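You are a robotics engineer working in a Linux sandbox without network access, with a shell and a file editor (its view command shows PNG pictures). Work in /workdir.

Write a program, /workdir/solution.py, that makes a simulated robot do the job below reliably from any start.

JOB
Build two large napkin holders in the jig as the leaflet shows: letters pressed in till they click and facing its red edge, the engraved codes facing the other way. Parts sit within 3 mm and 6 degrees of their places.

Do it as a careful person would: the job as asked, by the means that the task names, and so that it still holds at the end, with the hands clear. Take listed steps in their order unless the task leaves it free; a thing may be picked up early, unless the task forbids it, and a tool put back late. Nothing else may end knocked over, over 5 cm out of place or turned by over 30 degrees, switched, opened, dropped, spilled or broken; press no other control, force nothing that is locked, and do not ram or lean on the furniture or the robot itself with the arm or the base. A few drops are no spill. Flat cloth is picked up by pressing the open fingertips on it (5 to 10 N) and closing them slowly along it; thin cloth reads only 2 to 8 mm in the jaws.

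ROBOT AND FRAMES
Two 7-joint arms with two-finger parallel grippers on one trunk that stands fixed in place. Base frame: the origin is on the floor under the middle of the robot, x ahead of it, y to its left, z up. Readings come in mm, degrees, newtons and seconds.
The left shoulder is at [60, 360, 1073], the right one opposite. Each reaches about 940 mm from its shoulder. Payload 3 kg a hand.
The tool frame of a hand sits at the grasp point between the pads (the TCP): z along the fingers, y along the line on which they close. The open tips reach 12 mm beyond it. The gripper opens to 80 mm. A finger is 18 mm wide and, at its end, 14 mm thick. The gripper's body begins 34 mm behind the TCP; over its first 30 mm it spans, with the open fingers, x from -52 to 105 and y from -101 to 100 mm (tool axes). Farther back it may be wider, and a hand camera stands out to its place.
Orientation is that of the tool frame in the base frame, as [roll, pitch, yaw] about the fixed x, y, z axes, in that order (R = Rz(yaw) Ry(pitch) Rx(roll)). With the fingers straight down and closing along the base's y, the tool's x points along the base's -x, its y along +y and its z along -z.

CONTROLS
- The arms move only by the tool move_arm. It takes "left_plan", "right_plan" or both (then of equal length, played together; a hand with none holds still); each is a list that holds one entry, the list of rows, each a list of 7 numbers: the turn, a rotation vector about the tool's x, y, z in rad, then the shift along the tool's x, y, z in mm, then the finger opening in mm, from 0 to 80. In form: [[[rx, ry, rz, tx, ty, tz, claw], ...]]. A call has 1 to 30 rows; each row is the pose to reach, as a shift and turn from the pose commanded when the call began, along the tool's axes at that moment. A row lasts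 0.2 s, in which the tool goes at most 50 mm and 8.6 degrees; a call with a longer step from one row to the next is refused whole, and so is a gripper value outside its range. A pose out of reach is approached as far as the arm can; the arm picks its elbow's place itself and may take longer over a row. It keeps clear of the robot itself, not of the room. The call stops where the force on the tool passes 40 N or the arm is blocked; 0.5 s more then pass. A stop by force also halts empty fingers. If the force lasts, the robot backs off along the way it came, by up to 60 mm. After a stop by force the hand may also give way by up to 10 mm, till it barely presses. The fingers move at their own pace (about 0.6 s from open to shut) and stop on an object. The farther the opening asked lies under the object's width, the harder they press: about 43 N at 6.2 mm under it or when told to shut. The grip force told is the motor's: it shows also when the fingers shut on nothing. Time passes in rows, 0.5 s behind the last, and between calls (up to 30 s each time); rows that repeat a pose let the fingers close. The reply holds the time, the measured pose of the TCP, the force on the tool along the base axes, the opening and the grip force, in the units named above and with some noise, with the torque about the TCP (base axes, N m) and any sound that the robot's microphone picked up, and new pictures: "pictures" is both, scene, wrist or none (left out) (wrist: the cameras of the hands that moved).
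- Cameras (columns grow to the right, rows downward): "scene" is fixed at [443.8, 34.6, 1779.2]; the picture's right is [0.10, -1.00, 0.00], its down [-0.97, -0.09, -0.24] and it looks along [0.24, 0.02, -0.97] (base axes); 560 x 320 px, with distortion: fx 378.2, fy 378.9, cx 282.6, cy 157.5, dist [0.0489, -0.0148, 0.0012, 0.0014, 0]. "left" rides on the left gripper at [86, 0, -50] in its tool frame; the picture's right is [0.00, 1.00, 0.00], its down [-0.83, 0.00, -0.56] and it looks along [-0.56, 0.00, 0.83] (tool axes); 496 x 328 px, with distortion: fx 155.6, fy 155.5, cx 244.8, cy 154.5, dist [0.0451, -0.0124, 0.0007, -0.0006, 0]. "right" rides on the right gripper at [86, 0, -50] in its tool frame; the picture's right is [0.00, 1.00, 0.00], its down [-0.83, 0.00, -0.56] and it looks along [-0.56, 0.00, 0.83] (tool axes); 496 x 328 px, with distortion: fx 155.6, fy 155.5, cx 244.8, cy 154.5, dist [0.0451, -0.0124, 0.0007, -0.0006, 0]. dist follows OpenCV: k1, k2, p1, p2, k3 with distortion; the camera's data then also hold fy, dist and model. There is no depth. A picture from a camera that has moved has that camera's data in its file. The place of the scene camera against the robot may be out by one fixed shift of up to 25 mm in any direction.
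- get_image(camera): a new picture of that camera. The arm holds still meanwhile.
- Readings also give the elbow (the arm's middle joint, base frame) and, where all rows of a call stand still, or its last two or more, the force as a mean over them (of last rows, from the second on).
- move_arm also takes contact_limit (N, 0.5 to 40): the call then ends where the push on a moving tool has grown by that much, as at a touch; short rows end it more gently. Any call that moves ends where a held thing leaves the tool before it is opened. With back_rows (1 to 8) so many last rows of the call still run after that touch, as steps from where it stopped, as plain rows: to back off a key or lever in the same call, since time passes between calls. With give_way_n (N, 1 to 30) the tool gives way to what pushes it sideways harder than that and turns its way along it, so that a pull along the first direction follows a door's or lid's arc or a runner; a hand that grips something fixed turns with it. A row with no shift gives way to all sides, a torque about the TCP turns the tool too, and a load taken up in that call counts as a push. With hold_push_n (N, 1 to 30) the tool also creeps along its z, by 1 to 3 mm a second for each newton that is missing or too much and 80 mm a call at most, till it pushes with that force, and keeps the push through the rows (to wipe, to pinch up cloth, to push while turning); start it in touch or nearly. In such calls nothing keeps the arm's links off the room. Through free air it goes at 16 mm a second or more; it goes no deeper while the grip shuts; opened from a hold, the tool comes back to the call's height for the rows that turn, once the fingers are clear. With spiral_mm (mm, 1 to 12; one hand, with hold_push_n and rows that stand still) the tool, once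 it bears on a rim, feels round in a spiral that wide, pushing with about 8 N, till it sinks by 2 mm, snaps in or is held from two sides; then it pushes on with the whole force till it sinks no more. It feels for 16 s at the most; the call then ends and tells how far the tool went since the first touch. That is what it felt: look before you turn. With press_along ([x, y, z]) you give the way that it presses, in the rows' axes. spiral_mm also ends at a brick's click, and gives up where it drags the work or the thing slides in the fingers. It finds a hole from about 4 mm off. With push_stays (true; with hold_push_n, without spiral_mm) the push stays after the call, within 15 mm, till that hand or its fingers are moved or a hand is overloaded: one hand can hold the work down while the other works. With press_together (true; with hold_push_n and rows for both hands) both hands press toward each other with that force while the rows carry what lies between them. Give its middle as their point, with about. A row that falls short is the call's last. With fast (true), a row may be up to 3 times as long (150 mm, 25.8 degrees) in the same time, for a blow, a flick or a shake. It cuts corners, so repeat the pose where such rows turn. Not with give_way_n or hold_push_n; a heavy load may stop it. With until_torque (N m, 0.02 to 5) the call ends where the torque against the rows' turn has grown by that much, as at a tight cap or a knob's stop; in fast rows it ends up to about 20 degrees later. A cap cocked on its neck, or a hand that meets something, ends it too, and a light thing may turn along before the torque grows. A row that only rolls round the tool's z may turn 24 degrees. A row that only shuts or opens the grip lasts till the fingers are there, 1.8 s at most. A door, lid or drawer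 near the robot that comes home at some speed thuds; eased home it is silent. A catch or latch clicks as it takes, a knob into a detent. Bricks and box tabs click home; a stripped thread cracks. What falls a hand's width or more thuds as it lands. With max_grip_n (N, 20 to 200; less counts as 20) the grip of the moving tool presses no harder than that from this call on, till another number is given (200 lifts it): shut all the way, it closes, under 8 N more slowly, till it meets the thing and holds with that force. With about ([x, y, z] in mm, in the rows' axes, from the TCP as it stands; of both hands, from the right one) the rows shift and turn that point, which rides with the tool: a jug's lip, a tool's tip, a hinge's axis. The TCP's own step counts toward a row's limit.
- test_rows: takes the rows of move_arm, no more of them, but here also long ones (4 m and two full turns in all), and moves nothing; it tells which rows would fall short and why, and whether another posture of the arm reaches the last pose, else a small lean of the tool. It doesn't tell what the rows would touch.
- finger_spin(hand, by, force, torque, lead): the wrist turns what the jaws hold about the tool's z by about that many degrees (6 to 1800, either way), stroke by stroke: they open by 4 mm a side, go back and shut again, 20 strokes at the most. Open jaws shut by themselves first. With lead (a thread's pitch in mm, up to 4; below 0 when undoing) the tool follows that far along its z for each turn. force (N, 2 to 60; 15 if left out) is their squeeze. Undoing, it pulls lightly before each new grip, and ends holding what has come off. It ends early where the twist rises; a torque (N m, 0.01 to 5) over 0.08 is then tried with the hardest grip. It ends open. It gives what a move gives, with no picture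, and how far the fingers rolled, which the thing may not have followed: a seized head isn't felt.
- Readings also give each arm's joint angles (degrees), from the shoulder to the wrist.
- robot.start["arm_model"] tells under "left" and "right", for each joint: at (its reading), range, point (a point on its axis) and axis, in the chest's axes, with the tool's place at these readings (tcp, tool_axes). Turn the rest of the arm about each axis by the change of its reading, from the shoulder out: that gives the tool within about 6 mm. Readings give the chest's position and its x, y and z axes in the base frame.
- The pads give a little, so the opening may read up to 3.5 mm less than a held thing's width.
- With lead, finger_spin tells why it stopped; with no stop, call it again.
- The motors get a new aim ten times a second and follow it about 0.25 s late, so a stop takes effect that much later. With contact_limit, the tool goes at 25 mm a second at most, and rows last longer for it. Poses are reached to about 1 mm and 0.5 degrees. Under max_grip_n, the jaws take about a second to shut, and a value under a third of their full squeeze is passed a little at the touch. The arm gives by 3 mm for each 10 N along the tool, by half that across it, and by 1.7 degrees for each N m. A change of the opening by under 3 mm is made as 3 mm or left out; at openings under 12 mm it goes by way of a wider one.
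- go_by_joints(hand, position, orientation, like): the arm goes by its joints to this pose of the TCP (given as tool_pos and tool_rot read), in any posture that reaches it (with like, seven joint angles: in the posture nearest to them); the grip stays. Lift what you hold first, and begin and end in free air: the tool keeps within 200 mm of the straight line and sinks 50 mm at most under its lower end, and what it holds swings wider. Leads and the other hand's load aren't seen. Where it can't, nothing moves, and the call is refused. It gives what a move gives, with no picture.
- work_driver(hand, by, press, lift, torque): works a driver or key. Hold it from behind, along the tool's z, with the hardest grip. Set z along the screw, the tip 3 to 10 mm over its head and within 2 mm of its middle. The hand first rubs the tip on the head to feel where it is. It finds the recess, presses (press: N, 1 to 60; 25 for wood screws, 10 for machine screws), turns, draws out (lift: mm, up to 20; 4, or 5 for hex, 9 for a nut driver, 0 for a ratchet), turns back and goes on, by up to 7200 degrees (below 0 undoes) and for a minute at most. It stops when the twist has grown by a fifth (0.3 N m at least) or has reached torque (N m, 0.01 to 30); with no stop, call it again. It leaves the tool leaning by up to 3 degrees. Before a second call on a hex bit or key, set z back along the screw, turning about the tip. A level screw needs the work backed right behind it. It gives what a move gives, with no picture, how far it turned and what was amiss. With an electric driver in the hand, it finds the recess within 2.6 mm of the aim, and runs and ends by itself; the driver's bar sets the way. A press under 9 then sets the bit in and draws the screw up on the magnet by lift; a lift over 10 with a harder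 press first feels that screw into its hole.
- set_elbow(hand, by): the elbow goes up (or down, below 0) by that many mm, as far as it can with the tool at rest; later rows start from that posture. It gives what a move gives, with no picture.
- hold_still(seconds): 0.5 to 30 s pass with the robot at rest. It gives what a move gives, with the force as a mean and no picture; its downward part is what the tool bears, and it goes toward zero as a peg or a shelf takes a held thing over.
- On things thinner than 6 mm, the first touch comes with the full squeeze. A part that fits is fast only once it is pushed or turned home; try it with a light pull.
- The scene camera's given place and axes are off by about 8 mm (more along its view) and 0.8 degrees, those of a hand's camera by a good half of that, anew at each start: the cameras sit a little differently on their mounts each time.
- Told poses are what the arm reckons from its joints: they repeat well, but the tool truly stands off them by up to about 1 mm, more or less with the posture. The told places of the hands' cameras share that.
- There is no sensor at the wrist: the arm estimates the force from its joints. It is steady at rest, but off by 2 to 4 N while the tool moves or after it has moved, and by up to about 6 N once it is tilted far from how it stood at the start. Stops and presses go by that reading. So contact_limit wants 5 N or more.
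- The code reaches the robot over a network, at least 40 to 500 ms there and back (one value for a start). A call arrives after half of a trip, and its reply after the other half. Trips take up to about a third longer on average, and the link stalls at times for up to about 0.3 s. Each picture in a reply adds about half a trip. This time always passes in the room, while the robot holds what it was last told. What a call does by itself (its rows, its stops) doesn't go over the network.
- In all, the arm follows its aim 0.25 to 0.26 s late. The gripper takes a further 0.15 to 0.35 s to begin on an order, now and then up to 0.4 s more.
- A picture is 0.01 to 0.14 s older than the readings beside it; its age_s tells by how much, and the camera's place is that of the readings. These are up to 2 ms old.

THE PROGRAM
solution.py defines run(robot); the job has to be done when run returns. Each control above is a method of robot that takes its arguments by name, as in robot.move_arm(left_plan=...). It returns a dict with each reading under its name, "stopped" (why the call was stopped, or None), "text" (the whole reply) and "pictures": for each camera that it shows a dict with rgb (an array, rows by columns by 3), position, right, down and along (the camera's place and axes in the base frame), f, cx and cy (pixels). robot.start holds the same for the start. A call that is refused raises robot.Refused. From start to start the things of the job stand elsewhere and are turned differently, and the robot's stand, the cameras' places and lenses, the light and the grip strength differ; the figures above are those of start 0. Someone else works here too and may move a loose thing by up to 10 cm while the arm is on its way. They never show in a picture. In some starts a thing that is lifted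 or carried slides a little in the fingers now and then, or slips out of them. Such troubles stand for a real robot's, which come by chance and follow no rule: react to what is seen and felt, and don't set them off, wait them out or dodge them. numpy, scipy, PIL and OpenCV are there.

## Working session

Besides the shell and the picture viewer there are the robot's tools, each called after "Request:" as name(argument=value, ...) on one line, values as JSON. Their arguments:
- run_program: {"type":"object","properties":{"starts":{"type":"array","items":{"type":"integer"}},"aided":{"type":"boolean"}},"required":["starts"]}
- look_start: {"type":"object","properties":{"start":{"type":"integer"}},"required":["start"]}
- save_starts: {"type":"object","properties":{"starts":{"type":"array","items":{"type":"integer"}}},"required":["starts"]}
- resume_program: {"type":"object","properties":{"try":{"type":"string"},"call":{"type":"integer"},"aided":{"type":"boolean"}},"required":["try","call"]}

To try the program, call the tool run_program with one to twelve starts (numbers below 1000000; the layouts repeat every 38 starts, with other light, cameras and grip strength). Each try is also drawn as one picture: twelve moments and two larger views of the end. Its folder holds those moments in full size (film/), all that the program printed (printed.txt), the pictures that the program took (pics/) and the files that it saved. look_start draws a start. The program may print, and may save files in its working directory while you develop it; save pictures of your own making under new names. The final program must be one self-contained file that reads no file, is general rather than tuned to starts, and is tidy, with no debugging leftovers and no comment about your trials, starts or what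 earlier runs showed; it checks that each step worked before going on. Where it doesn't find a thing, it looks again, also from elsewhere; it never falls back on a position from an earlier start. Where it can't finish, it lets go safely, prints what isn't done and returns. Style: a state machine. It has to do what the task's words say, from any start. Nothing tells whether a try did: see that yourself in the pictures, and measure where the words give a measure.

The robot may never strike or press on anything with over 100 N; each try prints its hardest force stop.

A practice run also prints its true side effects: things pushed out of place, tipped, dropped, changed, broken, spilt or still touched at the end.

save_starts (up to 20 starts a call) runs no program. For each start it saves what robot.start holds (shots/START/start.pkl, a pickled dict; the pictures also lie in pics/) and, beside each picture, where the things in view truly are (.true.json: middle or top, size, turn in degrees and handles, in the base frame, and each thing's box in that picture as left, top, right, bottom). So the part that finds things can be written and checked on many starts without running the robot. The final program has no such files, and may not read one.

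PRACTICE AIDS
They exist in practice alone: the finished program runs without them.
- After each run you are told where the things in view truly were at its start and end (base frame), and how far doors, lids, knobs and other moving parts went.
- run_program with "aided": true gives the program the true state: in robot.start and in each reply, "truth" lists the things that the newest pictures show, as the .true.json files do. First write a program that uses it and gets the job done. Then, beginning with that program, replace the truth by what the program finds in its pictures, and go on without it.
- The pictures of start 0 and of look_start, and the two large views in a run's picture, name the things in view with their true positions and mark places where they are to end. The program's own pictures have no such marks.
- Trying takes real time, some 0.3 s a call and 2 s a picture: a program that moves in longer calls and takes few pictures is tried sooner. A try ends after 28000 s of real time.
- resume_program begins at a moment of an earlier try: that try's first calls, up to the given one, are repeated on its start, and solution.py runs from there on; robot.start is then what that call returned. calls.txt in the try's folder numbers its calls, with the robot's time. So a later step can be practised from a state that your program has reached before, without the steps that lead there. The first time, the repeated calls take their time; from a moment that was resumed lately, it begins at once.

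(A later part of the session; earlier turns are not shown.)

```bash
cd /workdir && cat src/3_arm.py && cat src/4_job.py
```

```text
# ---------------------------------------------------------------- the arms

class Failed(Exception):
    """A step did not work."""


AHEAD = turn('z', -90)          # a frame in which v points away from the robot
TRAVEL_HEIGHT = 905.0
LONGEST_STRETCH = 715.0
WRIST_DOWN = (20, 15, 0, 120, 0, 55, -120)          # postures, as joint angles
WRIST_AHEAD = (30, 10, -5, 135, -135, 40, -20)
WRIST_INWARD = (15, 0, 0, 135, 65, 35, 75)
WOBBLE = [shift(*(2.0 * (1 - k / 17) * np.array([np.cos(2.1 * k), np.sin(2.1 * k), (-1) ** k]))) for k in range(18)]


def by_corner(pose, side):
    """The tool's pose that puts a corner of the fingertips, toward the camera (1) or away from it (-1), at `pose`."""
    return pose @ shift(-9 * side, 0, -12)


def line(start, end, step=45.0, angle=8.0):
    """Evenly spaced poses after `start`, up to `end`."""
    distance, degrees = gap(start, end)
    count = max(1, int(np.ceil(max(distance / step, degrees / angle))))
    vector = to_vector(inv(start) @ end)
    return [start @ from_vector(vector * k / count) for k in range(1, count + 1)]


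class Arm:
    """One arm. `aim` is the pose last commanded and `pose` the one last measured."""

    def __init__(self, robot, side):
        self.robot, self.side = robot, side
        self.sign = 1 if side == 'left' else -1
        self.shoulder = np.add(robot.start['chest position'], robot.start['arm_model'][side]['point'][0])
        self.mount = np.eye(4)
        self.claw, self.clicks, self.posture = 80.0, 0, None
        self.staging = (560, self.sign * 220, 1010)
        self.read(robot.start)
        self.aim = self.pose
        self.camera = inv(self.pose) @ camera_pose(robot.start['pictures'][side])

    def read(self, reply):
        self.pose = shift(*reply[f'{self.side}_tool_pos']) @ turn('xyz', reply[f'{self.side}_tool_rot'])
        self.force = np.array(reply[f'{self.side}_ft_force'])
        self.opening = reply[f'{self.side}_gripper_width']
        self.joints = np.array(reply[f'{self.side}_joint angles'])
        self.stopped, self.pictures = reply['stopped'], reply.get('pictures')
        self.clicks += 'snap' in reply['text']

    def hand(self, yaw=0.0, tilt=0.0, lean=0.0):
        """An orientation in a frame with w up. At zero the fingers point down and close along u,
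        with the camera toward v. Yaw turns the camera outward, lean tips the fingers inward and
        tilt tips them toward v."""
        return turn('zyx', (self.sign * yaw, -self.sign * lean, tilt)) @ turn('xz', (180, 90))

    def pinch(self, u, v, depth, tilt):
        """The tool's pose on a face: closing along u, its lowest edge at (u, v) and that deep."""
        return by_corner(shift(u, v, -depth) @ self.hand(0, tilt), 1 if tilt < 0 else -1)

    def attitude(self, pose):
        """How far the fingers are swung from straight down, as a rotation vector, and the yaw."""
        axis = np.cross((0, 0, -1), pose[:3, 2])
        swing = axis / (np.linalg.norm(axis) + 1e-12) * np.degrees(np.arccos(np.clip(-pose[2, 2], -1, 1)))
        yaw = self.sign * heading(inv(from_vector(np.r_[swing, 0, 0, 0])) @ pose)
        return np.r_[swing, (yaw + 55) % 360 - 55]

    def stretch(self, pose):
        """The distance from the shoulder to the wrist at this pose."""
        to_wrist = apply(inv(pose), self.shoulder) + (0, 0, 207)
        return np.hypot(to_wrist[2], np.hypot(*to_wrist[:2]) - 88)

    def least_tilt(self, pose_at, start=0.0, limit=LONGEST_STRETCH - 10):
        """The smallest tilt from `start` on at which the arm reaches `pose_at(tilt)`."""
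        for tilt in np.arange(start, 70, 0.5):
            if self.stretch(pose_at(tilt)) <= limit:
                return tilt
        raise Failed(f'the {self.side} arm cannot reach that far')

    def play(self, poses, claw=None, **options):
        """Goes through the poses, with one opening or one for each. False if something stopped the arm."""
        claws = np.broadcast_to(self.claw if claw is None else claw, len(poses))
        for k in range(0, len(poses), 20):
            part = poses[k:k + 20]
            vectors = [to_vector(inv(self.aim) @ pose) for pose in part]
            rows = [[float(x) for x in (*np.radians(v[:3]), *v[3:], c)] for v, c in zip(vectors, claws[k:])]
            self.claw = rows[-1][-1]
            self.read(self.robot.move_arm(**{f'{self.side}_plan': [rows]}, **options))
            if self.stopped:
                self.aim = self.pose
                return False
            self.aim = part[-1]
        return True

    def move(self, *targets, step=45.0, angle=8.0):
        """Goes through free air, and checks that it got there."""
        for _ in range(2):
            poses = [p for a, b in zip((self.aim,) + targets, targets) for p in line(a, b, step, angle)]
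            if not self.play(poses + poses[-1:]):
                break
            distance, degrees = gap(self.aim, self.pose)
            if distance < 6 and degrees < 2:
                return
            note('off', to_vector(inv(self.aim) @ self.pose))
            self.aim, targets = self.pose, targets[-1:]
        raise Failed(f'the {self.side} arm did not get to its pose ({self.stopped or "out of reach"})')

    def sweep(self, target):
        """Goes straight to the target and turns the way round that the wrist allows."""
        a, b = (np.r_[self.attitude(pose), pose[:3, 3]] for pose in (self.aim, target))
        count = int(max(np.linalg.norm((b - a)[:3]) + abs(b[3] - a[3]), np.linalg.norm((b - a)[4:]) / 5.5) / 8) + 1
        steps = [a + (b - a) * k / count for k in range(1, count)]
        self.move(*[from_vector(np.r_[x[:3], x[4:]]) @ AHEAD @ self.hand(x[3]) for x in steps], target)

    def repose(self, place, orientation, posture):
        """Goes to a place in free air, and there by the joints to that orientation and posture."""
        angles = Rotation.from_matrix(orientation[:3, :3]).as_euler('xyz', degrees=True).tolist()
        for x, outward, z in ((0, 0, 0), (-20, 30, 20), (20, -30, 30), (0, 60, 50)):
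            point = np.add(place, (x, self.sign * outward, z))
            self.move(placed(self.aim, point))
            try:
                self.read(self.robot.go_by_joints(hand=self.side, position=point.tolist(), orientation=angles, like=list(posture)))
            except self.robot.Refused as e:
                note('refused', point, e)
                continue
            self.aim = self.pose if self.stopped else placed(orientation, point)
            self.posture = None if self.stopped else posture
            if self.stopped:
                raise Failed(f'the {self.side} arm was stopped ({self.stopped})')
            return
        raise Failed(f'the {self.side} wrist found no way to turn over')

    def turn_up(self, place):
        """Turns the wrist over, so that the fingers can point ahead."""
        if self.posture != WRIST_AHEAD:
            self.repose(place, AHEAD @ self.hand(0, 70), WRIST_AHEAD)

    def turn_down(self, place, yaw=0.0):
        if self.posture == WRIST_AHEAD:
            self.move(shift(*place) @ AHEAD @ self.hand(0, 70))
        self.repose(place, AHEAD @ self.hand(yaw), WRIST_DOWN)

    def rise(self, height):
        if self.aim[2, 3] < height - 1:
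            self.move(at_height(self.aim, height))

    def travel(self, target, height=TRAVEL_HEIGHT):
        """Goes up, across and down."""
        self.rise(height)
        self.sweep(at_height(target, max(height, target[2, 3])))
        if target[2, 3] < height:
            self.move(target)

    def park(self):
        self.rise(960)
        self.turn_down(self.staging, 45)
        self.travel(shift(430, self.sign * 370, 1000) @ AHEAD @ self.hand(45))

    def lean(self, target, step=1.5):
        """Goes toward a target that lies a little inside something. Gives the pose at which it rests."""
        self.play(line(self.aim, target, step, 2.0) + [target] * 2)
        return self.pose

    def settle(self, target, tolerance=0.35):
        """Comes to rest at the target in fading wobbles, which free the joints of their friction.
        What is left of the error is the arm's sag, and goes into `aim`."""
        errors = []
        for k in range(6):
            self.move(*[target @ wobble for wobble in WOBBLE])
            error = self.pose[:3, 3] - target[:3, 3]
            errors.append(error.round(1))
            if gap(self.pose, target)[1] > 0.7:
                self.aim = self.pose
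            elif (np.abs(error) < tolerance).all():
                break
            else:
                self.aim = shift(*error / (k + 1)) @ self.aim
        if k > 2: note('settle', *errors)

    def grip(self, opening, force=200):
        """Opens or shuts the fingers and gives the opening that they came to."""
        self.play([self.aim] * 3, opening, max_grip_n=force)
        return self.opening

    def expect(self, width, what):
        """Checks that the fingers hold something of that width."""
        if not width - 3.5 < self.opening < width + 2:
            raise Failed(f'the {self.side} hand does not hold the {what}')

    def over(self, place, distance=130.0, yaw=0.0, tilt=20.0, lean=0.0):
        """A pose from which the camera sees the place beside the fingers."""
        def pose_at(t):
            return place @ self.hand(yaw, t, lean) @ shift(0.33 * distance - 86, 0, 50 - 0.95 * distance)

        return pose_at(self.least_tilt(pose_at, tilt, LONGEST_STRETCH - 20))

    def look(self):
        """Comes to rest and takes a picture."""
        self.play([self.aim], pictures='wrist')
        return View(self.pictures[self.side], self.pose @ self.camera, self.mount, self.pose, self.opening)


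# ---------------------------------------------------------------- the job

UPRIGHT = turn('x', 90)         # a plate that stands with its face toward the red edge
TRAY_TOP = 12.3                 # the faces of the characters on their rails, in the jig's frame


@dataclass(frozen=True)
class Character:
    """`tray` is its place as (outward, v) in the jig's frame, `seat` its place on the plate and
    `holes` numbers its two holes, the upper one first. `pinch` is the grip for Arm.pinch and
    `width` its width. `top` is the stretch of u over which its top is level.

    There is no room for a finger between two characters. So one that goes in `beside` the one
    before it is pinched just under its face, hung in its holes, with its top and its right side
    ahead by the angles `askew`, and then pressed home with a fingertip."""
    name: str
    shape: Shape
    tray: tuple
    seat: tuple
    holes: tuple
    pinch: tuple
    width: float
    top: tuple
    askew: tuple
    beside: bool

    @property
    def digit(self):
        return self.pinch[3] < 0

    @property
    def pin(self):
        """The frame of the upper pin's middle."""
        return shift(*DRILLED.holes[self.holes[0], :2] - self.seat, -THICKNESS - PIN_LENGTH / 2)


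CHARACTERS = (
    Character('left 8', DIGIT_8, (105, -197.5), (-23.12, -20.84), (4, 5), (0, 8.8, 4.6, -28), 19.25, (-3, 3), (0.5, 0), False),
    Character('5', DIGIT_5, (157, -197.5), (-0.73, -20.9), (6, 7), (-0.5, 12.6, 2.3, -24), 18.8, (-5, 6), (1.5, 4), True),
    Character('right 8', DIGIT_8, (53, -197.5), (21.9, -20.84), (8, 9), (0, 7.7, 3.3, -28), 19.25, (-1, 4), (1, 3), True),
    Character('K', LETTER_K, (141, -129.5), (-20.32, 24.74), (0, 1), (-3.95, -6.4, 4.5, 9), 26.7, (6, 15), (1, 0), False),
    Character('N', LETTER_N, (69, -129.5), (19.27, 24.47), (2, 3), (0, -2, 2.4, 5), 38.55, (-14, -5), (1.5, 1.5), True),
)

CALIBRATION_VIEWS = [(105, 200, 0, 20), (150, 110, 0, 20), (55, 110, 0, 20), (105, 120, 0, -5), (105, 130, 0, 45),
                     (105, 120, 45, 10), (105, 120, 90, 0, -15), (105, 120, 90, 0, 15), (105, 120, 135, 0),
                     (135, 110, 180, -10), (75, 110, 180, -10)]
SEARCH = sorted(((a, b) for a in range(-2, 3) for b in range(-2, 3) if abs(a * b) < 4), key=lambda p: p[0] ** 2 + 1.1 * p[1] ** 2)


def above_foot(points, _):
    return points[:, 1] > SHOULDER + 4


def between_pads(held):
    """The nearest pose in the hand at which a plate lies flat between the pads."""
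    normal = np.array([0, np.sign(held[1, 2]), 0])
    pose = shift(*held[:3, 3]) @ from_vector(np.r_[np.degrees(np.cross(held[:3, 2], normal)), 0, 0, 0]) @ shift(*-held[:3, 3]) @ held
    pose[1, 3] = normal[1] * THICKNESS / 2
    return pose


def survey(arm):
    arm.travel(shift(560, 60 * arm.sign, 1000) @ AHEAD @ arm.hand(0, 25))
    view = arm.look()
    pose = view.search(RED_EDGE, shift(730, 0, 748) @ AHEAD, 200, (-6, -3, 0, 3, 6), 0.5)[0][1]
    return Fit(RED_EDGE, [view], pose, FLAT).pose @ shift(0, 46.4)


class Kit:
    """The parts and the pocket on one side, with the arm on that side and the other as its helper."""

    def __init__(self, arm, helper, jig):
        self.arm, self.helper, self.jig = arm, helper, jig
        self.out = -arm.sign
        self.pocket = self.place(POCKET_U, 0, 0)
        self.other = self.foot = self.plate = self.backstop = None
        self.pressed = []

    def place(self, outward, v, w):
        return self.jig @ shift(self.out * outward, v, w)

    def slot(self, v):
        """The pose of a plate in the foot's slots at v, taking the face toward the red edge."""
        return levelled(self.foot) @ shift(0, v - THICKNESS / 2, -SHOULDER) @ UPRIGHT

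    # ------------------------------------------------------------ measuring

    def calibrate(self):
        arm = self.arm
        letters = {c.shape: self.place(*c.tray, TRAY_TOP) for c in CHARACTERS[3:]}
        sightings = []
        for outward, distance, *angles in CALIBRATION_VIEWS:
            arm.travel(arm.over(self.place(outward, -129.5, TRAY_TOP), distance, *angles), 0 if sightings else TRAVEL_HEIGHT)
            view = arm.look()
            for shape, place in letters.items():
                fit = Fit(shape, [view], view.search(shape, place, 20)[0][1], (0.7, 0.7, 10, 10, 10, 5))
                if fit.share > 0.6:
                    sightings.append((shape, view, fit))
        arm.mount, poses, scatter = calibrate(sightings)
        note('mount', to_vector(arm.mount), scatter, len(sightings))
        arm.grip(0)
        arm.travel(raised(poses[LETTER_N], 20) @ arm.pinch(0, 0, 0, 3), 0)
        height = self.touch(poses[LETTER_N], 0, 3)[2, 3]
        arm.grip(80)
        arm.mount, poses, scatter = calibrate(sightings, height)
        note('mount', to_vector(arm.mount), scatter, len(sightings))

    def touch(self, place, v, tilt):
        """The pose of a level face, at the height at which the shut fingertips feel it."""
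        arm = self.arm
        tips = arm.pinch(0, v, 0, tilt)
        arm.move(raised(place, 3) @ tips)
        height = (arm.lean(raised(place, -2.5) @ tips, 1) @ inv(tips))[2, 3]
        note('touch', height - place[2, 3], arm.force)
        arm.move(raised(place, 8) @ tips)
        return at_height(place, height)

    def measure_pocket(self):
        arm = self.arm
        views = []
        for distance, *angles in ((150, 0, 30), (130, 90, 10, -10)):
            arm.travel(arm.over(self.pocket @ shift(0, -10), distance, *angles), 860)
            views.append(arm.look())
        top = views[0].search(FENCES, raised(self.pocket, FENCE_HEIGHT), 15, (-2, 0, 2))[0][1]
        fit = Fit(FENCES, views, top, LYING[:5] + (3,))
        self.pocket = raised(levelled(fit.pose), -FENCE_HEIGHT)
        self.jig = self.pocket @ shift(-self.out * POCKET_U)
        note('pocket', desc(self.pocket), fit.share)

    def find(self, shape, place, distance=150.0, height=TRAVEL_HEIGHT, spread=LYING, **angles):
        arm = self.arm
        arm.travel(arm.over(place, distance, **angles), height)
        view = arm.look()
        score, pose = view.search(shape, place, 25, (-10, -5, 0, 5, 10))[0]
        fit = Fit(shape, [view], pose, spread)
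        note('find', desc(inv(place) @ fit.pose), score, fit.share, fit.holes)
        if fit.share < 0.45:
            raise Failed('not found')
        return fit.pose

    # ------------------------------------------------------------ the foot

    def lay_foot(self):
        arm = self.arm
        foot = levelled(self.find(FOOT, self.place(315, -200.5, 14.6), 170, yaw=180, tilt=0))
        arm.grip(0)
        start, end = (by_corner(foot @ shift(0, v, -6) @ arm.hand(180, 10), 1) for v in (34, 22))
        arm.travel(start, 0)
        arm.move(end, step=3)
        arm.move(raised(start, 25))
        arm.grip(80)
        foot = levelled(self.find(FOOT, foot @ shift(0, -8), 170, 0, yaw=180, tilt=0))
        arm.travel(by_corner(foot @ shift(self.out * 10, -7, -6) @ arm.hand(90, 3, 20), 1))
        arm.grip(0)
        arm.expect(FOOT_WIDTH, 'foot')
        held = inv(arm.pose) @ foot @ shift(0, -7)
        arm.move(shift(-15, 0, 30) @ arm.aim)
        held = self.foot_in_hand(held)

        def pose_at(tilt, u=0.0, v=0.0, w=0.0):
            return self.pocket @ shift(u, v - FOOT_WIDTH / 2, w) @ turn('x', tilt) @ shift(0, FOOT_WIDTH / 2, FOOT_THICKNESS) @ inv(held)

        tilt = arm.least_tilt(lambda t: pose_at(t, 0, 2), 1)
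        behind = 2.5 if tilt > 7 else 0.0
        arm.travel(pose_at(tilt, 0, behind, 25))
        held = self.foot_in_hand(held)
        for u, v in 1.2 * np.array([(0, 0), (1, 0), (-1, 0), (0, 1), (0, -1), (1, 1), (-1, -1), (1, -1), (-1, 1)]):
            arm.settle(pose_at(tilt, u, v + behind, 9), 0.5)
            height = (arm.lean(pose_at(tilt, u, v + behind, -2)) - pose_at(tilt))[2, 3]
            note('down', tilt, u, v, desc(inv(self.pocket) @ arm.pose @ inv(pose_at(tilt)) @ self.pocket), arm.force)
            if height < (4.4 if behind else 2.5):
                break
        else:
            raise Failed('the foot did not go between the fences')
        arm.lean(pose_at(tilt, u, v + behind, height))
        if behind:
            arm.lean(pose_at(tilt, u, -2, height), 1)
            note('fence', desc(inv(self.pocket) @ arm.pose @ inv(pose_at(tilt)) @ self.pocket), arm.force)
            arm.lean(shift(*(arm.pose - arm.aim)[:3, 3]) @ arm.aim)
            note('fence', desc(inv(self.pocket) @ arm.pose @ inv(pose_at(tilt)) @ self.pocket), arm.force)
        arm.grip(64)
        arm.move(raised(arm.aim, 30))
        arm.grip(80)
        self.foot = self.find(FOOT, raised(self.pocket, FOOT_THICKNESS), 140, 0, FREE, tilt=25)
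        arm.park()

    def foot_in_hand(self, held):
        arm = self.arm
        fit = Fit(FOOT, [arm.look()], arm.pose @ held, FREE, 10)
        note('held', desc(inv(arm.pose @ held) @ fit.pose), fit.share)
        arm.expect(FOOT_WIDTH, 'foot')
        return inv(arm.pose) @ fit.pose

    # ------------------------------------------------------------ the plates

    def stand_drilled(self):
        """The helper lifts the drilled plate on its side by a tab and hands it to this kit's arm."""
        arm, giver, other = self.arm, self.helper, self.other
        plate = levelled(other.find(DRILLED, other.place(315, 22.5, 51.3), 140, tilt=25))

        def pose_at(tilt, clear=-0.8):
            return by_corner(plate @ shift(other.out * SLOT_U, SHOULDER - clear, -9) @ giver.hand(0, tilt), 1)

        tilt = giver.least_tilt(pose_at)
        giver.grip(38)
        giver.travel(pose_at(tilt, 7), 880)
        giver.settle(pose_at(tilt, 4), 0.6)
        giver.lean(pose_at(tilt))
        giver.grip(0)
        giver.expect(27, 'drilled plate')
        held = inv(giver.pose) @ plate
        giver.move(raised(giver.aim, 20))
        held = self.drilled_in_hand(giver, giver, held)
        giver.rise(940)
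        giver.turn_up(giver.staging)
        giver.move(shift(600, 0, 940) @ AHEAD @ UPRIGHT @ inv(held))
        held = self.drilled_in_hand(giver, giver, held)
        plate = giver.pose @ held
        grasp = plate @ shift(self.out * 48, PLATE_TOP - 12, -THICKNESS / 2) @ inv(UPRIGHT) @ arm.hand(90, 0, 35)
        arm.grip(30)
        arm.travel(grasp @ shift(0, 0, -50))
        arm.move(grasp)
        arm.grip(0)
        arm.expect(THICKNESS, 'drilled plate')
        giver.grip(40)
        giver.move(giver.aim @ shift(0, 0, -70))
        held = between_pads(self.drilled_in_hand(arm, giver, inv(arm.pose) @ plate))
        giver.travel(shift(480, giver.sign * 250, 980) @ AHEAD @ giver.hand(0, 70))
        arm.travel(self.hover(held, -SLOT_V, 80), 1010)
        view = self.watch()
        foot = Fit(FOOT, [view], view.search(FOOT, self.foot, 8)[0][1], (0.4, 0.4, 1, 5, 5, 3))
        arm.move(self.hover(held, -SLOT_V, 16))
        plate = fit_drilled(giver.look(), arm.pose @ held)
        note('plate', desc(inv(arm.pose @ held) @ plate.pose), plate.share, plate.holes, 'foot', desc(inv(self.foot) @ foot.pose), foot.share)
        error = to_vector(inv(arm.pose @ held) @ shift(*(self.foot - foot.pose)[:3, 3]) @ plate.pose)
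        self.insert(held @ from_vector(error * (0, 0, 1, 1, 1, 0)), -SLOT_V)
        view = giver.look()
        plate = fit_drilled(view, self.slot(-SLOT_V))
        note('standing', desc(inv(self.slot(-SLOT_V)) @ shift(*(self.foot - foot.pose)[:3, 3]) @ plate.pose), plate.share, plate.holes)
        self.plate = self.slot(-SLOT_V)
        giver.move(shift(-60) @ giver.aim)
        giver.park()
        arm.park()

    def drilled_in_hand(self, holder, viewer, held):
        fit = fit_drilled(viewer.look(), holder.pose @ held)
        note('held', desc(inv(holder.pose @ held) @ fit.pose), fit.share, fit.holes)
        return inv(holder.pose) @ fit.pose

    def watch(self):
        """The helper's view of the foot from the front."""
        helper = self.helper
        pose = helper.over(self.foot @ shift(-self.out * 20, -25, 37), 200, 0, 60, 15)
        helper.turn_up(helper.staging)
        helper.travel(shift(-50) @ pose)
        helper.move(pose)
        return helper.look()

    def hover(self, held, v, height, across=0.0, behind=0.0, tilt=None):
        """The arm's pose with the held plate that high over the slots at v, its top tipped toward
        the robot as far as the arm's reach asks for."""
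        def pose_at(t):
            tabs = shift(0, TAB_END, -THICKNESS / 2)
            return self.slot(v) @ shift(across, height, -behind) @ tabs @ turn('x', t) @ inv(tabs) @ inv(held)

        return pose_at(self.arm.least_tilt(pose_at, 0, LONGEST_STRETCH - 3) if tilt is None else tilt)

    def insert(self, held, v):
        """Tries the held plate's tabs on the slots at v till they go in, and lets go of it."""
        arm = self.arm
        for across, behind in (1.6, 1.3) * np.array(SEARCH):
            seat = self.hover(held, v, 0, across, behind)
            arm.move(raised(seat, 15))
            arm.settle(raised(seat, 13), 0.5)
            height = (arm.lean(raised(seat, 3.5), 2.5) - seat)[2, 3]
            if height < 5.5:
                height = (arm.lean(raised(seat, -3), 2.5) - seat)[2, 3]
            note('insert', across, behind, desc(inv(self.slot(v)) @ arm.pose @ held), arm.force)
            if height < 3:
                break
        else:
            raise Failed('the tabs did not find their slots')
        arm.lean(raised(seat, height))
        arm.grip(14)
        upright = self.hover(held, v, height, across, behind, 0)
        arm.move(shift(*upright[:3, 3]) @ self.tilted(upright), step=3)
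        arm.move(arm.aim @ shift(0, 0, -50))

    def tilted(self, pose):
        """The orientation nearest to that of the pose in which the arm reaches its place."""
        def pose_at(tilt):
            return shift(*pose[:3, 3]) @ turn('y', -tilt) @ shift(*-pose[:3, 3]) @ pose

        return shift(*-pose[:3, 3]) @ pose_at(self.arm.least_tilt(pose_at, 0, LONGEST_STRETCH - 3))

    def stand_engraved(self):
        """Takes the engraved plate from its rack, turns its code away and sets it in the rear slots."""
        arm = self.arm
        plate = self.place(315, -110.5 - THICKNESS / 2, 56) @ UPRIGHT
        views = []
        for outward, tilt in ((25, 40), (-25, 30)):
            arm.travel(arm.over(plate @ inv(UPRIGHT) @ shift(self.out * outward, 0, 10), 180, 0, tilt), 0 if views else TRAVEL_HEIGHT)
            views.append(arm.look())
        fit = Fit(ENGRAVED, views, plate, FREE, 10)
        note('engraved', desc(inv(plate) @ fit.pose), fit.share)
        plate = fit.pose @ shift(0, 0, -THICKNESS) @ turn('y', 180)
        in_hand = shift(self.out * 48, PLATE_TOP - 8, -THICKNESS / 2) @ inv(UPRIGHT) @ arm.hand(90, 0, 35)
        arm.grip(30)
        arm.travel(plate @ in_hand @ shift(0, 0, -40), 930)
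        arm.settle(plate @ in_hand, 0.5)
        arm.grip(0)
        arm.expect(THICKNESS, 'engraved plate')
        held = inv(in_hand)
        note('gripped', desc(inv(plate) @ arm.pose @ held))
        arm.move(raised(arm.aim, 30), step=10)
        arm.travel(shift(600, arm.sign * 260, 965) @ AHEAD @ UPRIGHT @ inv(held), 1010)
        arm.travel(self.hover(held, SLOT_V, 45), 990)
        arm.look()
        view = self.watch()
        front = Fit(DRILLED, [view], self.plate, (1.5, 0.3, 1, 3, 3, 3), 6, above_foot, DRILLED.holes[:0])
        rear = Fit(ENGRAVED, [view], arm.pose @ held, (0.3, 0.3, 5, 5, 5, 1), 10, lambda points, _: points[:, 1] > -10)
        note('front', desc(inv(self.plate) @ front.pose), front.share, 'rear', desc(inv(arm.pose @ held) @ rear.pose), rear.share)
        base = self.plate @ shift(0, SHOULDER, -THICKNESS / 2) @ inv(UPRIGHT)
        self.foot = levelled(base) @ shift(0, SLOT_V)
        error = to_vector(inv(arm.pose @ held) @ rear.pose) - to_vector(inv(self.plate) @ front.pose)
        self.insert(held @ from_vector(error * (0, 0, 1, 1, 1, 0)), SLOT_V)
        view = self.helper.look()
        front = Fit(DRILLED, [view], self.plate, (1.5, 0.3, 1, 3, 3, 3), 6, above_foot, DRILLED.holes[:0])
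        rear = Fit(ENGRAVED, [view], self.slot(SLOT_V), (1.5, 0.3, 5, 5, 5, 1), 10, lambda points, _: points[:, 1] > 25)
        note('front', desc(inv(self.plate) @ front.pose), front.share, 'rear', desc(inv(self.slot(SLOT_V)) @ rear.pose), rear.share)
        self.helper.move(shift(-60) @ self.helper.aim)
        self.helper.park()
        arm.park()
```

```bash
cd /workdir && cat src/2_vision.py && cat dev/dbg.py dev/mk.sh dev/rs.py dev/n.sh dev/sum1.py dev/v1.py dev/scan.py
```

```text
# ---------------------------------------------------------------- vision

BARS = [cv2.line(np.zeros((17, 17), np.uint8), (8 - a, 8 - b), (8 + a, 8 + b), 1) for a, b in (
    (8, 0), (8, 3), (6, 6), (3, 8), (0, 8), (-3, 8), (-6, 6), (-8, 3))]


def camera_pose(picture):
    pose = shift(*picture['position'])
    pose[:3, :3] = Rotation.from_matrix(np.array([picture['right'], picture['down'], picture['along']], float).T).as_matrix()
    return pose


class View:
    """A picture with its camera's told pose, which `mount` corrects in the camera's own axes."""

    def __init__(self, picture, told, mount=np.eye(4), tool=None, opening=80.0):
        self.told, self.mount, self.tool = told, mount, tool
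        self.focal = np.array([picture['f'], picture.get('fy', picture['f'])])
        self.centre = np.array([picture['cx'], picture['cy']])
        self.dist = picture.get('dist', np.zeros(5))
        self.rgb = np.asarray(picture['rgb'], np.float32) / 255
        red, green, blue = np.moveaxis(self.rgb, 2, 0)
        self.light = (red + green) / 2
        self.wood = np.minimum(red, green) - 0.8 * blue
        self.red = red - np.maximum(green, blue)
        self.free = np.zeros(red.shape, np.uint8)
        self.free[2:-2, 2:-2] = 1
        if tool is not None:
            self._mask_hand(opening)

    def _mask_hand(self, opening):
        def block(*sections):
            points = [(a * x, side * (opening / 2 + y), z) for x, ys, z in sections for y in ys for a in (-1, 1)]
            cv2.fillPoly(self.free, [cv2.convexHull(np.round(self.project(apply(self.tool, points))).astype(np.int32))], 0)

        for side in (-1, 1):
            block((9.5, (0, 14.5), 12), (9.5, (0, 14.5), -9))
            block((9.5, (7, 14.5), -9), (12, (12, 31), -36))
        self.free[int(self.project(apply(self.tool, (34, 0, -34)))[1]):] = 0

    @property
    def pose(self):
        return self.told @ self.mount

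    def project(self, points, pose=None):
        """Pixels of points in the base frame; those out of sight land far outside the picture."""
        pose = self.pose if pose is None else pose
        q = (points - pose[:3, 3]) @ pose[:3, :3]
        depth = np.maximum(q[..., 2], 1.0)
        x, y = q[..., 0] / depth, q[..., 1] / depth
        k1, k2, p1, p2 = self.dist[:4]
        r = np.minimum(x * x + y * y, 4.0)
        radial = 1 + k1 * r + k2 * r * r
        pixels = np.stack([x * radial + 2 * p1 * x * y + p2 * (r + 2 * x * x),
                           y * radial + p1 * (r + 2 * y * y) + 2 * p2 * x * y], -1) * self.focal + self.centre
        return np.where(((q[..., 2] > 1) & (r < 4))[..., None], pixels, -1e3)

    def sees(self, pixels):
        return map_coordinates(self.free, [pixels[..., 1], pixels[..., 0]], order=0) > 0

    def flatten(self, channel, plane, half, scale):
        """A channel as it lies on a plane, v upward, and where it is seen."""
        n = np.round(np.array(half) * scale).astype(int)
        u, v = np.meshgrid(np.arange(-n[0], n[0] + 1) / scale, np.arange(n[1], -n[1] - 1, -1) / scale)
        pixels = self.project(apply(plane, np.dstack([u, v, 0 * u]))).astype(np.float32)
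        return cv2.remap(channel, pixels, None, cv2.INTER_LINEAR), cv2.remap(self.free, pixels, None, cv2.INTER_NEAREST) > 0

    def search(self, shape, plane, reach, angles=(0,), scale=1.0):
        """Matches of a shape on a plane, within reach of its origin: (score, pose), best first."""
        image, seen = self.flatten(getattr(self, shape.channel), plane, [reach + np.hypot(*shape.half) + shape.margin + 2] * 2, scale)
        seen = seen.astype(np.float32)
        image = image * seen
        middle = np.array(image.shape) // 2
        n = int(reach * scale)
        window = np.s_[middle[0] - n:middle[0] + n + 1, middle[1] - n:middle[1] + n + 1]
        scores = []
        for angle in angles:
            face, mask = shape.template(scale, angle)
            face = cv2.GaussianBlur(face, (0, 0), 0.7) * mask
            count, t, tt, i, ii, it = (cv2.filter2D(a, -1, b)[window].astype(float) for a, b in (
                (seen, mask), (seen, face), (seen, face * face), (image, mask), (image * image, mask), (image, face)))
            count = np.maximum(count, 1)
            spread = np.maximum(tt - t * t / count, 0.02 * count) * (np.maximum(ii - i * i / count, 0) + 0.01 ** 2 * count)
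            scores.append((it - t * i / count) / np.sqrt(spread) * np.minimum(1, count / mask.sum() / 0.8))
        best, which = np.max(scores, 0), np.argmax(scores, 0)
        matches = []
        for _ in range(4):
            row, column = np.unravel_index(best.argmax(), best.shape)
            matches.append((best[row, column], plane @ shift((column - n) / scale, (n - row) / scale) @ turn('z', angles[which[row, column]])))
            cv2.circle(best, (int(column), int(row)), int(shape.half.min() * scale), -1.0, -1)
        return matches

    def edges(self, shape, pose, reach, chosen):
        """Where the outline's points are seen: (points, pixels, normals, weights) and how many were sought."""
        points = shape.points[chosen]
        pixels = self.project(apply(pose, points))
        along = self.project(apply(pose, points + 0.5 * shape.tangents[chosen])) - pixels
        along /= np.linalg.norm(along, axis=1, keepdims=True) + 1e-9
        normals = np.c_[along[:, 1], -along[:, 0]]
        offsets = np.arange(-reach - 1.5, reach + 1.51, 0.25)
        rays = pixels[:, None] + offsets[None, :, None] * normals[:, None]
        visible = self.sees(pixels) & self.sees(pixels - 2 * normals) & self.sees(pixels + normals)
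        if shape.bright_walls:
            visible &= np.cross(shape.tangents[chosen], apply(inv(pose), self.pose[:3, 3]) - points)[:, 2] < 5
        image = getattr(self, shape.channel)
        profile = np.mean([map_coordinates(image, np.moveaxis((rays + d * along[:, None])[..., ::-1], 2, 0), order=1, mode='nearest')
                           for d in (-0.7, 0, 0.7)], 0)
        fall = -4 * gaussian_filter1d(profile, 2.2, axis=1, order=1, mode='nearest')
        peak = 6 + (fall * np.exp(-0.5 * (offsets / (1.2 * reach)) ** 2))[:, 6:-6].argmax(1)
        rows = np.arange(len(points))
        for _ in range(2):
            peak += np.sign(fall[rows, peak + 1] - fall[rows, peak - 1]).astype(int) * (
                np.maximum(fall[rows, peak + 1], fall[rows, peak - 1]) > fall[rows, peak])
        a, b, c = (fall[rows, peak + k] for k in (-1, 0, 1))
        offset = offsets[peak] + 0.125 * (c - a) / np.maximum(2 * b - a - c, 1e-6)
        strong = np.percentile(b[visible], 75) if visible.any() else 1.0
        found = visible & (b >= np.maximum(a, c)) & (b > max(0.012, 0.25 * strong))
        seen = pixels + offset[:, None] * normals
        return (points[found], seen[found], normals[found], np.minimum(b[found] / strong, 1)), visible.sum()

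    def spots(self, points, pose, reach):
        """Where dark holes are seen, in the form of `edges`, as two marks each."""
        found, seen = [], []
        for point, pixel in zip(points, self.project(apply(pose, points))):
            radius = 1.6 * self.focal[0] / np.linalg.norm(apply(pose, point) - self.pose[:3, 3])
            n = int(reach + radius + 5)
            if not self.sees(pixel + np.array(box(0, 0, 2 * radius + 5, 2 * radius + 5))).all():
                continue
            corner = np.round(pixel) - n
            patch = cv2.getRectSubPix(self.light, (2 * n + 1, 2 * n + 1), tuple(np.round(pixel)))
            dark = 1 - patch / np.maximum(cv2.morphologyEx(cv2.GaussianBlur(patch, (0, 0), 0.7), cv2.MORPH_CLOSE, np.ones((int(radius + 3) * 2 + 1,) * 2)), 0.02)
            grid = np.dstack(np.meshgrid(np.arange(2 * n + 1), np.arange(2 * n + 1)))
            smooth = cv2.GaussianBlur(dark, (0, 0), 0.5 * radius)
            at = grid.reshape(-1, 2)[(smooth * (np.linalg.norm(grid - n, axis=2) <= reach + 1)).argmax()]
            depth = dark[at[1], at[0]]
            if depth < 0.2:
                continue
            for _ in range(3):
                weight = np.clip(dark - 0.4 * depth, 0, None) * (np.linalg.norm(grid - at, axis=2) < radius + 2)
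                at = (weight[..., None] * grid).sum((0, 1)) / weight.sum()
            found += [point] * 2
            seen += [corner + at] * 2
        return (np.reshape(found, (-1, 3)), np.reshape(seen, (-1, 2)), np.tile(np.eye(2), (len(found) // 2, 1)), np.full(len(found), 6.0))

    def match_holes(self, holes, guess, reach, spread):
        """The pose near the guess at which a pattern of holes falls on dark dots."""
        scale, half = 2.0, np.abs(holes[:, :2]).max(0) + reach + 8
        image, seen = self.flatten(self.light, guess, half, scale)
        around = cv2.morphologyEx(cv2.GaussianBlur(image, (0, 0), 1.0), cv2.MORPH_CLOSE, np.ones((17, 17)))
        dark = cv2.GaussianBlur(1 - image / np.maximum(around, 0.02), (0, 0), 1.6)
        dark -= np.max([cv2.morphologyEx(dark, cv2.MORPH_OPEN, bar) for bar in BARS], 0)
        dark *= cv2.erode(seen.astype(np.uint8), np.ones((9, 9)))
        rows, columns = np.nonzero((dark == cv2.dilate(dark, np.ones((9, 9)))) & (dark > 0.08))
        if len(rows) < 3:
            return guess
        dots = np.c_[columns - image.shape[1] // 2, image.shape[0] // 2 - rows, 0 * rows] / scale
        worth = np.minimum(dark[rows, columns] / 0.25, 1)

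        def merit(pose):
            return (worth * np.exp(-(cdist(apply(pose, holes), dots) / 3) ** 2)).max(1).sum()

        turned = [turn('z', angle) for angle in np.arange(-12, 13, 3)]
        tries = [shift(*(dot - hole)) @ pose for pose in turned for hole in apply(pose, holes) for dot in dots
                 if np.linalg.norm(dot - hole) <= reach]
        if not tries:
            return guess
        distances = cdist(apply(max(tries, key=merit), holes), dots)
        paired = distances.min(1) < 5
        pixels = self.project(apply(guess, dots[distances.argmin(1)[paired]]))
        x = np.zeros(6)
        for tolerance in (50.0, 2.0):
            x = solve(lambda x: (pixels - self.project(apply(guess @ from_vector(x), holes[paired]))).ravel(), np.ones(pixels.size), x, spread, tolerance)
        return guess @ from_vector(x)

    def rear_edge(self, pose, span, v):
        """How far out along w the rear edge of a dark top wall is seen from where the pose puts it."""
        w = np.arange(-6, 8, 0.1)
        points = [[(u, v, x - THICKNESS) for x in w] for u in np.linspace(*span, 9)]
        pixels = self.project(apply(pose, points))
        profile = np.median(map_coordinates(self.light, [pixels[..., 1], pixels[..., 0]], order=1), 0)
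        fall = -gaussian_filter1d(np.sqrt(profile), 3, order=1, mode='nearest')
        dark_after = np.array([profile[k + 8:k + 35].mean() for k in range(len(w) - 35)])
        return w[np.argmax(fall[:-35] / (dark_after + 0.02))]

    def misses(self, marks, pose, camera=None):
        points, pixels, normals, _ = marks
        return ((pixels - self.project(apply(pose, points), camera)) * normals).sum(1)


def solve(misses, weights, start, spread, scale):
    """Robust least squares. `spread` is how far each unknown may be expected to lie from zero."""
    x, spread = np.array(start, float), np.asarray(spread, float)
    for _ in range(4):
        r = misses(x)
        slopes = np.array([(misses(x + step) - r) * 100 for step in np.eye(len(x)) / 100]).T
        w = weights / (1 + (r / scale) ** 2) ** 2 / 0.3 ** 2
        x -= np.linalg.solve(slopes.T @ (w[:, None] * slopes) + np.diag(spread ** -2), slopes.T @ (w * r) + x / spread ** 2)
    return x


FLAT = (0.02, 0.02, 10, 10, 10, 0.02)           # spreads: turns about and shifts along u, v, w
LYING = (0.15, 0.15, 10, 10, 10, 0.5)
FREE = (3, 3, 10, 10, 10, 4)


class Fit:
    """The pose of a shape from its edges and holes in views, and the share of them that agree."""

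    def __init__(self, shape, views, guess, spread=LYING, reach=4.0, where=None, holes=None):
        chosen = np.ones(len(shape.points), bool) if where is None else where(shape.points, shape.tangents)
        holes = shape.holes if holes is None else holes
        x = np.zeros(7)
        for r in [r for r in (10.0, 6.0, 4.0, 2.5) if r <= reach] + [1.5, 1.5]:
            pose = guess @ from_vector(x)
            edges, sought = zip(*(view.edges(shape, pose, r, chosen) for view in views))
            spots = [view.spots(holes if r <= 4 else holes[:0], pose, r) for view in views]
            self.marks = [tuple(np.concatenate(pair) for pair in zip(e, s)) for e, s in zip(edges, spots)]
            is_edge = np.concatenate([np.r_[np.ones(len(e[0])), np.zeros(len(s[0]))] for e, s in zip(edges, spots)])

            def misses(x):
                pose = guess @ from_vector(x)
                return np.concatenate([view.misses(m, pose) for view, m in zip(views, self.marks)]) - x[6] * is_edge

            x = solve(misses, np.concatenate([m[3] for m in self.marks]), x, (*spread, 0.15), 0.5 * r)
        self.pose, self.bloom = guess @ from_vector(x), x[6]
        good = np.abs(misses(x)) < 0.7
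        self.share = (good * is_edge).sum() / max(sum(sought), 0.3 * chosen.sum() * len(views), 1)
        self.holes = int((good * (1 - is_edge)).sum()) // 2
        self.scatter = np.median(np.abs(misses(x))) if len(good) else np.inf


def fit_drilled(view, guess, reach=15.0, spread=FREE):
    return Fit(DRILLED, [view], view.match_holes(DRILLED.holes, guess, reach, spread), spread, 2.5)


def calibrate(sightings, height=None):
    """The mount that makes views agree, the things' poses and the scatter in pixels that is left.

    `sightings` holds (shape, view, fit) of things that lie flat and still, at that height if it is
    known. Each view may also be a little off by itself, as the arm's told poses are.
    """
    poses = {shape: at_height(levelled(fit.pose), height or fit.pose[2, 3]) for shape, _, fit in sightings}
    views = list(dict.fromkeys(view for _, view, _ in sightings))

    def misses(x):
        mount, *errors = [from_vector(vector) for vector in x[1:].reshape(-1, 6)]
        things = {shape: pose @ error for (shape, pose), error in zip(poses.items(), errors)}
        cameras = {view: view.told @ error @ mount for view, error in zip(views, errors[len(poses):])}
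        return np.concatenate([view.misses(fit.marks[0], things[shape], cameras[view]) for shape, view, fit in sightings]) - x[0]

    spread = (0.5,) + (0.4, 0.4, 0.4, 4, 4, 4) + (0.1, 0.1, 10, 10, 10, 0.1 if height else 10) * len(poses) + (0.07, 0.07, 0.07, 0.35, 0.35, 0.35) * len(views)
    x = np.zeros(len(spread))
    for scale in (20.0, 0.7):
        x = solve(misses, 0.2 * np.concatenate([fit.marks[0][3] for *_, fit in sightings]), x, spread, scale)
    mount, *errors = [from_vector(vector) for vector in x[1:].reshape(-1, 6)]
    return mount, {shape: pose @ error for (shape, pose), error in zip(poses.items(), errors)}, np.median(np.abs(misses(x)))


# ---- debug
import pickle, base64
np.set_printoptions(precision=2,suppress=True,linewidth=200)
def desc(p): return np.r_[p[:3,3],Rotation.from_matrix(p[:3,:3]).as_euler('xyz',degrees=True)]
def extra(text):
    return ' | '.join(l for l in text.split('\n') if l.strip() and not any(l.startswith(k) for k in ('stops so far','time_s','left_','right_','chest','left joints','right joints')))
LOG=[]; CHECK={}; CALLS=[0]; OUT=[]
def note(*a): OUT.append(f'[{CALLS[0]},{len(LOG)-1}] '+' '.join('%.2f'%x if isinstance(x,float) else str(x) for x in a))
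class Counting:
    def __init__(s,r): s.r=r; s.start=r.start; s.Refused=r.Refused
    def __getattr__(s,n):
        def call(**k):
            reply=getattr(s.r,n)(**k); CALLS[0]+=1; s.last=reply
            if 'time_s' in reply and n!='get_image': s.t=reply['time_s']; s.gf={h:reply[h+'_gripper_force'] for h in ('left','right')}
            t=extra(reply.get('text',''))
            if n!='get_image' and t and 'changed by as much' not in t and t!='heard: snap': note('  !',n,t[:200])
            return reply
        return call
_look=Arm.look
def look(self):
    v=_look(self); reply=self.robot.last
    LOG.append(dict(side=self.side,cam=dict(reply['pictures'][self.side]),pose=self.pose,w=self.opening,mount=self.mount,told=v.told,truth=reply.get('truth'),call=CALLS[0],q=self.joints))
    v.idx=len(LOG)-1; v.truth=reply.get('truth') or []
    return v
Arm.look=look
def truths(a,names=('digit','letter')): return [(t['name'][-5:],t['centre'],t['yaw'],t['tilt']) for t in a.look().truth if any(n in t['name'] for n in names) and t['centre'][2]>765]
_move=Arm.move
def move(self,*t,**k):
    try: return _move(self,*t,**k)
    except Failed:
        note('MOVE FAILED target',desc(t[-1]),'at',desc(self.pose),'q',self.joints); raise
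Arm.move=move
def checkpoint(name,kits):
    CHECK[name]=(CALLS[0],[dict(kit={n:v for n,v in vars(k).items() if n not in('arm','helper','other','pressed')},pressed=[c.name for c in k.pressed],arm={n:getattr(k.arm,n) for n in ('mount','aim','claw','camera','posture')}) for k in kits])
    note('==',name)
def restore(robot):
    robot.start['pictures']={h:dict(position=[0,0,0],right=[1,0,0],down=[0,1,0],along=[0,0,1]) for h in ('left','right')}
    arms=L,R=Arm(robot,'left'),Arm(robot,'right'); CALLS[0],S=pickle.loads(base64.b64decode(STATE))
    kits=[Kit(a,b,np.eye(4)) for a,b in ((L,R),(R,L))]; kits[0].other,kits[1].other=kits[1],kits[0]
    for k,s in zip(kits,S):
        vars(k).update(s['kit']); vars(k.arm).update(s['arm']); k.pressed=[c for c in CHARACTERS if c.name in s['pressed']]
    return kits
def run(robot):
    try: main(Counting(robot)); print('ALL DONE')
    except Failed as e: note('FAILED',e); print(*[o[:200] for o in OUT[-3:]],sep='\n')
    finally:
        pickle.dump(LOG,open('log.pkl','wb')); pickle.dump(CHECK,open('check.pkl','wb')); open('notes.txt','w').write('\n'.join(OUT)+'\n')
#!/bin/bash
# mk.sh N file : solution.py from src/1..N + debug + file
cd /workdir; cat src/[1-$1]_*.py dev/dbg.py "${@:2}" > solution.py; python3 -m py_compile solution.py && echo ok
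import sys,glob,pickle,base64
d=glob.glob(f'/workdir/runs/{sys.argv[1]}*')[0]; C=pickle.load(open(d+'/check.pkl','rb'))[sys.argv[2]]
open('/workdir/dev/s.py','w').write(f'STATE={base64.b64encode(pickle.dumps(C))!r}\nFROM={sys.argv[2]!r}\nTO={(sys.argv[3:] or [None])[0]!r}\n'); print(d.split('/')[-1],C[0])
#!/bin/bash
# n.sh RUN [exclude regex] [include regex]
for d in /workdir/runs/$1*; do echo "## $(basename $d)"; grep -vE "^\S+ (${2:-XXX})" $d/notes.txt | grep -E "${3:-.}" | sed -E 's/^\[[0-9]+,([-0-9]+)\]/\1/; s/\[ +/[/g; s/ +\]/]/g; s/\.0([],])/\1/g; s/,//g; s/'"'"'//g' | tr -s ' ' | cut -c1-${W:-200}; done
import sys,glob,re
for d in sorted(glob.glob(f'/workdir/runs/{sys.argv[1]}*')):
    print('##',d[-12:]); line=''
    for l in open(d+'/notes.txt'):
        m=re.match(r'\[(\d+),(-?\d+)\] (.*)',l)
        if not m: continue
        t=m[3]
        if t.startswith('=='): 
            if line.count(' ')>1: print(line)
            line=t[3:]+':'
        elif t.startswith('before'): a=t.split(); line+=' |%s(%.1f,%.1f)'%(m[2],float(a[1]),float(a[2]))
        elif t.startswith('hang'): a=t.split(); line+=' %.0fN %.1f/%.1f'%(float(a[3]),float(a[5]),float(a[7]))
        elif t.startswith('push'): line+=' P'+t.split(' w ')[0].split()[-1]+('c' if 'click' in t else '-')
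        elif t.startswith('hung'): line+=' H'+t.split()[1][:3]
        elif 'FAILED' in t: line+=' '+t[:70]
        elif t.strip().startswith('!'): line+=' '+t.strip()[:60]
        elif t.startswith('refused'): line+=' REFUSED'
    print(line)
exec(open('/workdir/dev/lib.py').read())
L=loadlog(sys.argv[1]); ims=[]
for i in map(int,sys.argv[2].split(',')):
    v=mkview(L[i]); im=Image.fromarray(np.clip(v.rgb*255*1.2,0,255).astype(np.uint8))
    if len(sys.argv)>3: im=im.crop(tuple(map(int,sys.argv[3].split(','))))
    s=int(sys.argv[4]) if len(sys.argv)>4 else 1
    ims.append(np.array(im.resize((im.width*s,im.height*s),Image.BICUBIC)))
n=max(1,1500//ims[0].shape[1]); show([ims[k:k+n] for k in range(0,len(ims),n)])
_hang=Kit.hang; SC={}
CASES=[(0,0),(0,.6),(0,-.6),(0,1.2),(0,-1.2),(.8,0),(-.8,0),(0,1.8),(0,-1.8)]
def OFFSETS(c):
    if not c.beside:
        yield from 1.5*np.array(SEARCH[:5]); return
    todo=SC.setdefault((id(KIT[0]),c.name),list(CASES))
    while todo:
        KIT[1]=True; yield todo.pop(0)
    KIT[1]=False
    yield from 1.2*np.array(SEARCH[:5])
KIT=[None,False]
def hang(self,*a): return _hang(self,*a) and not KIT[1]
Kit.hang=hang
_pk=Kit.pick
def pk(self,c): KIT[0]=self; _pk(self,c)
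Kit.pick=pk
```

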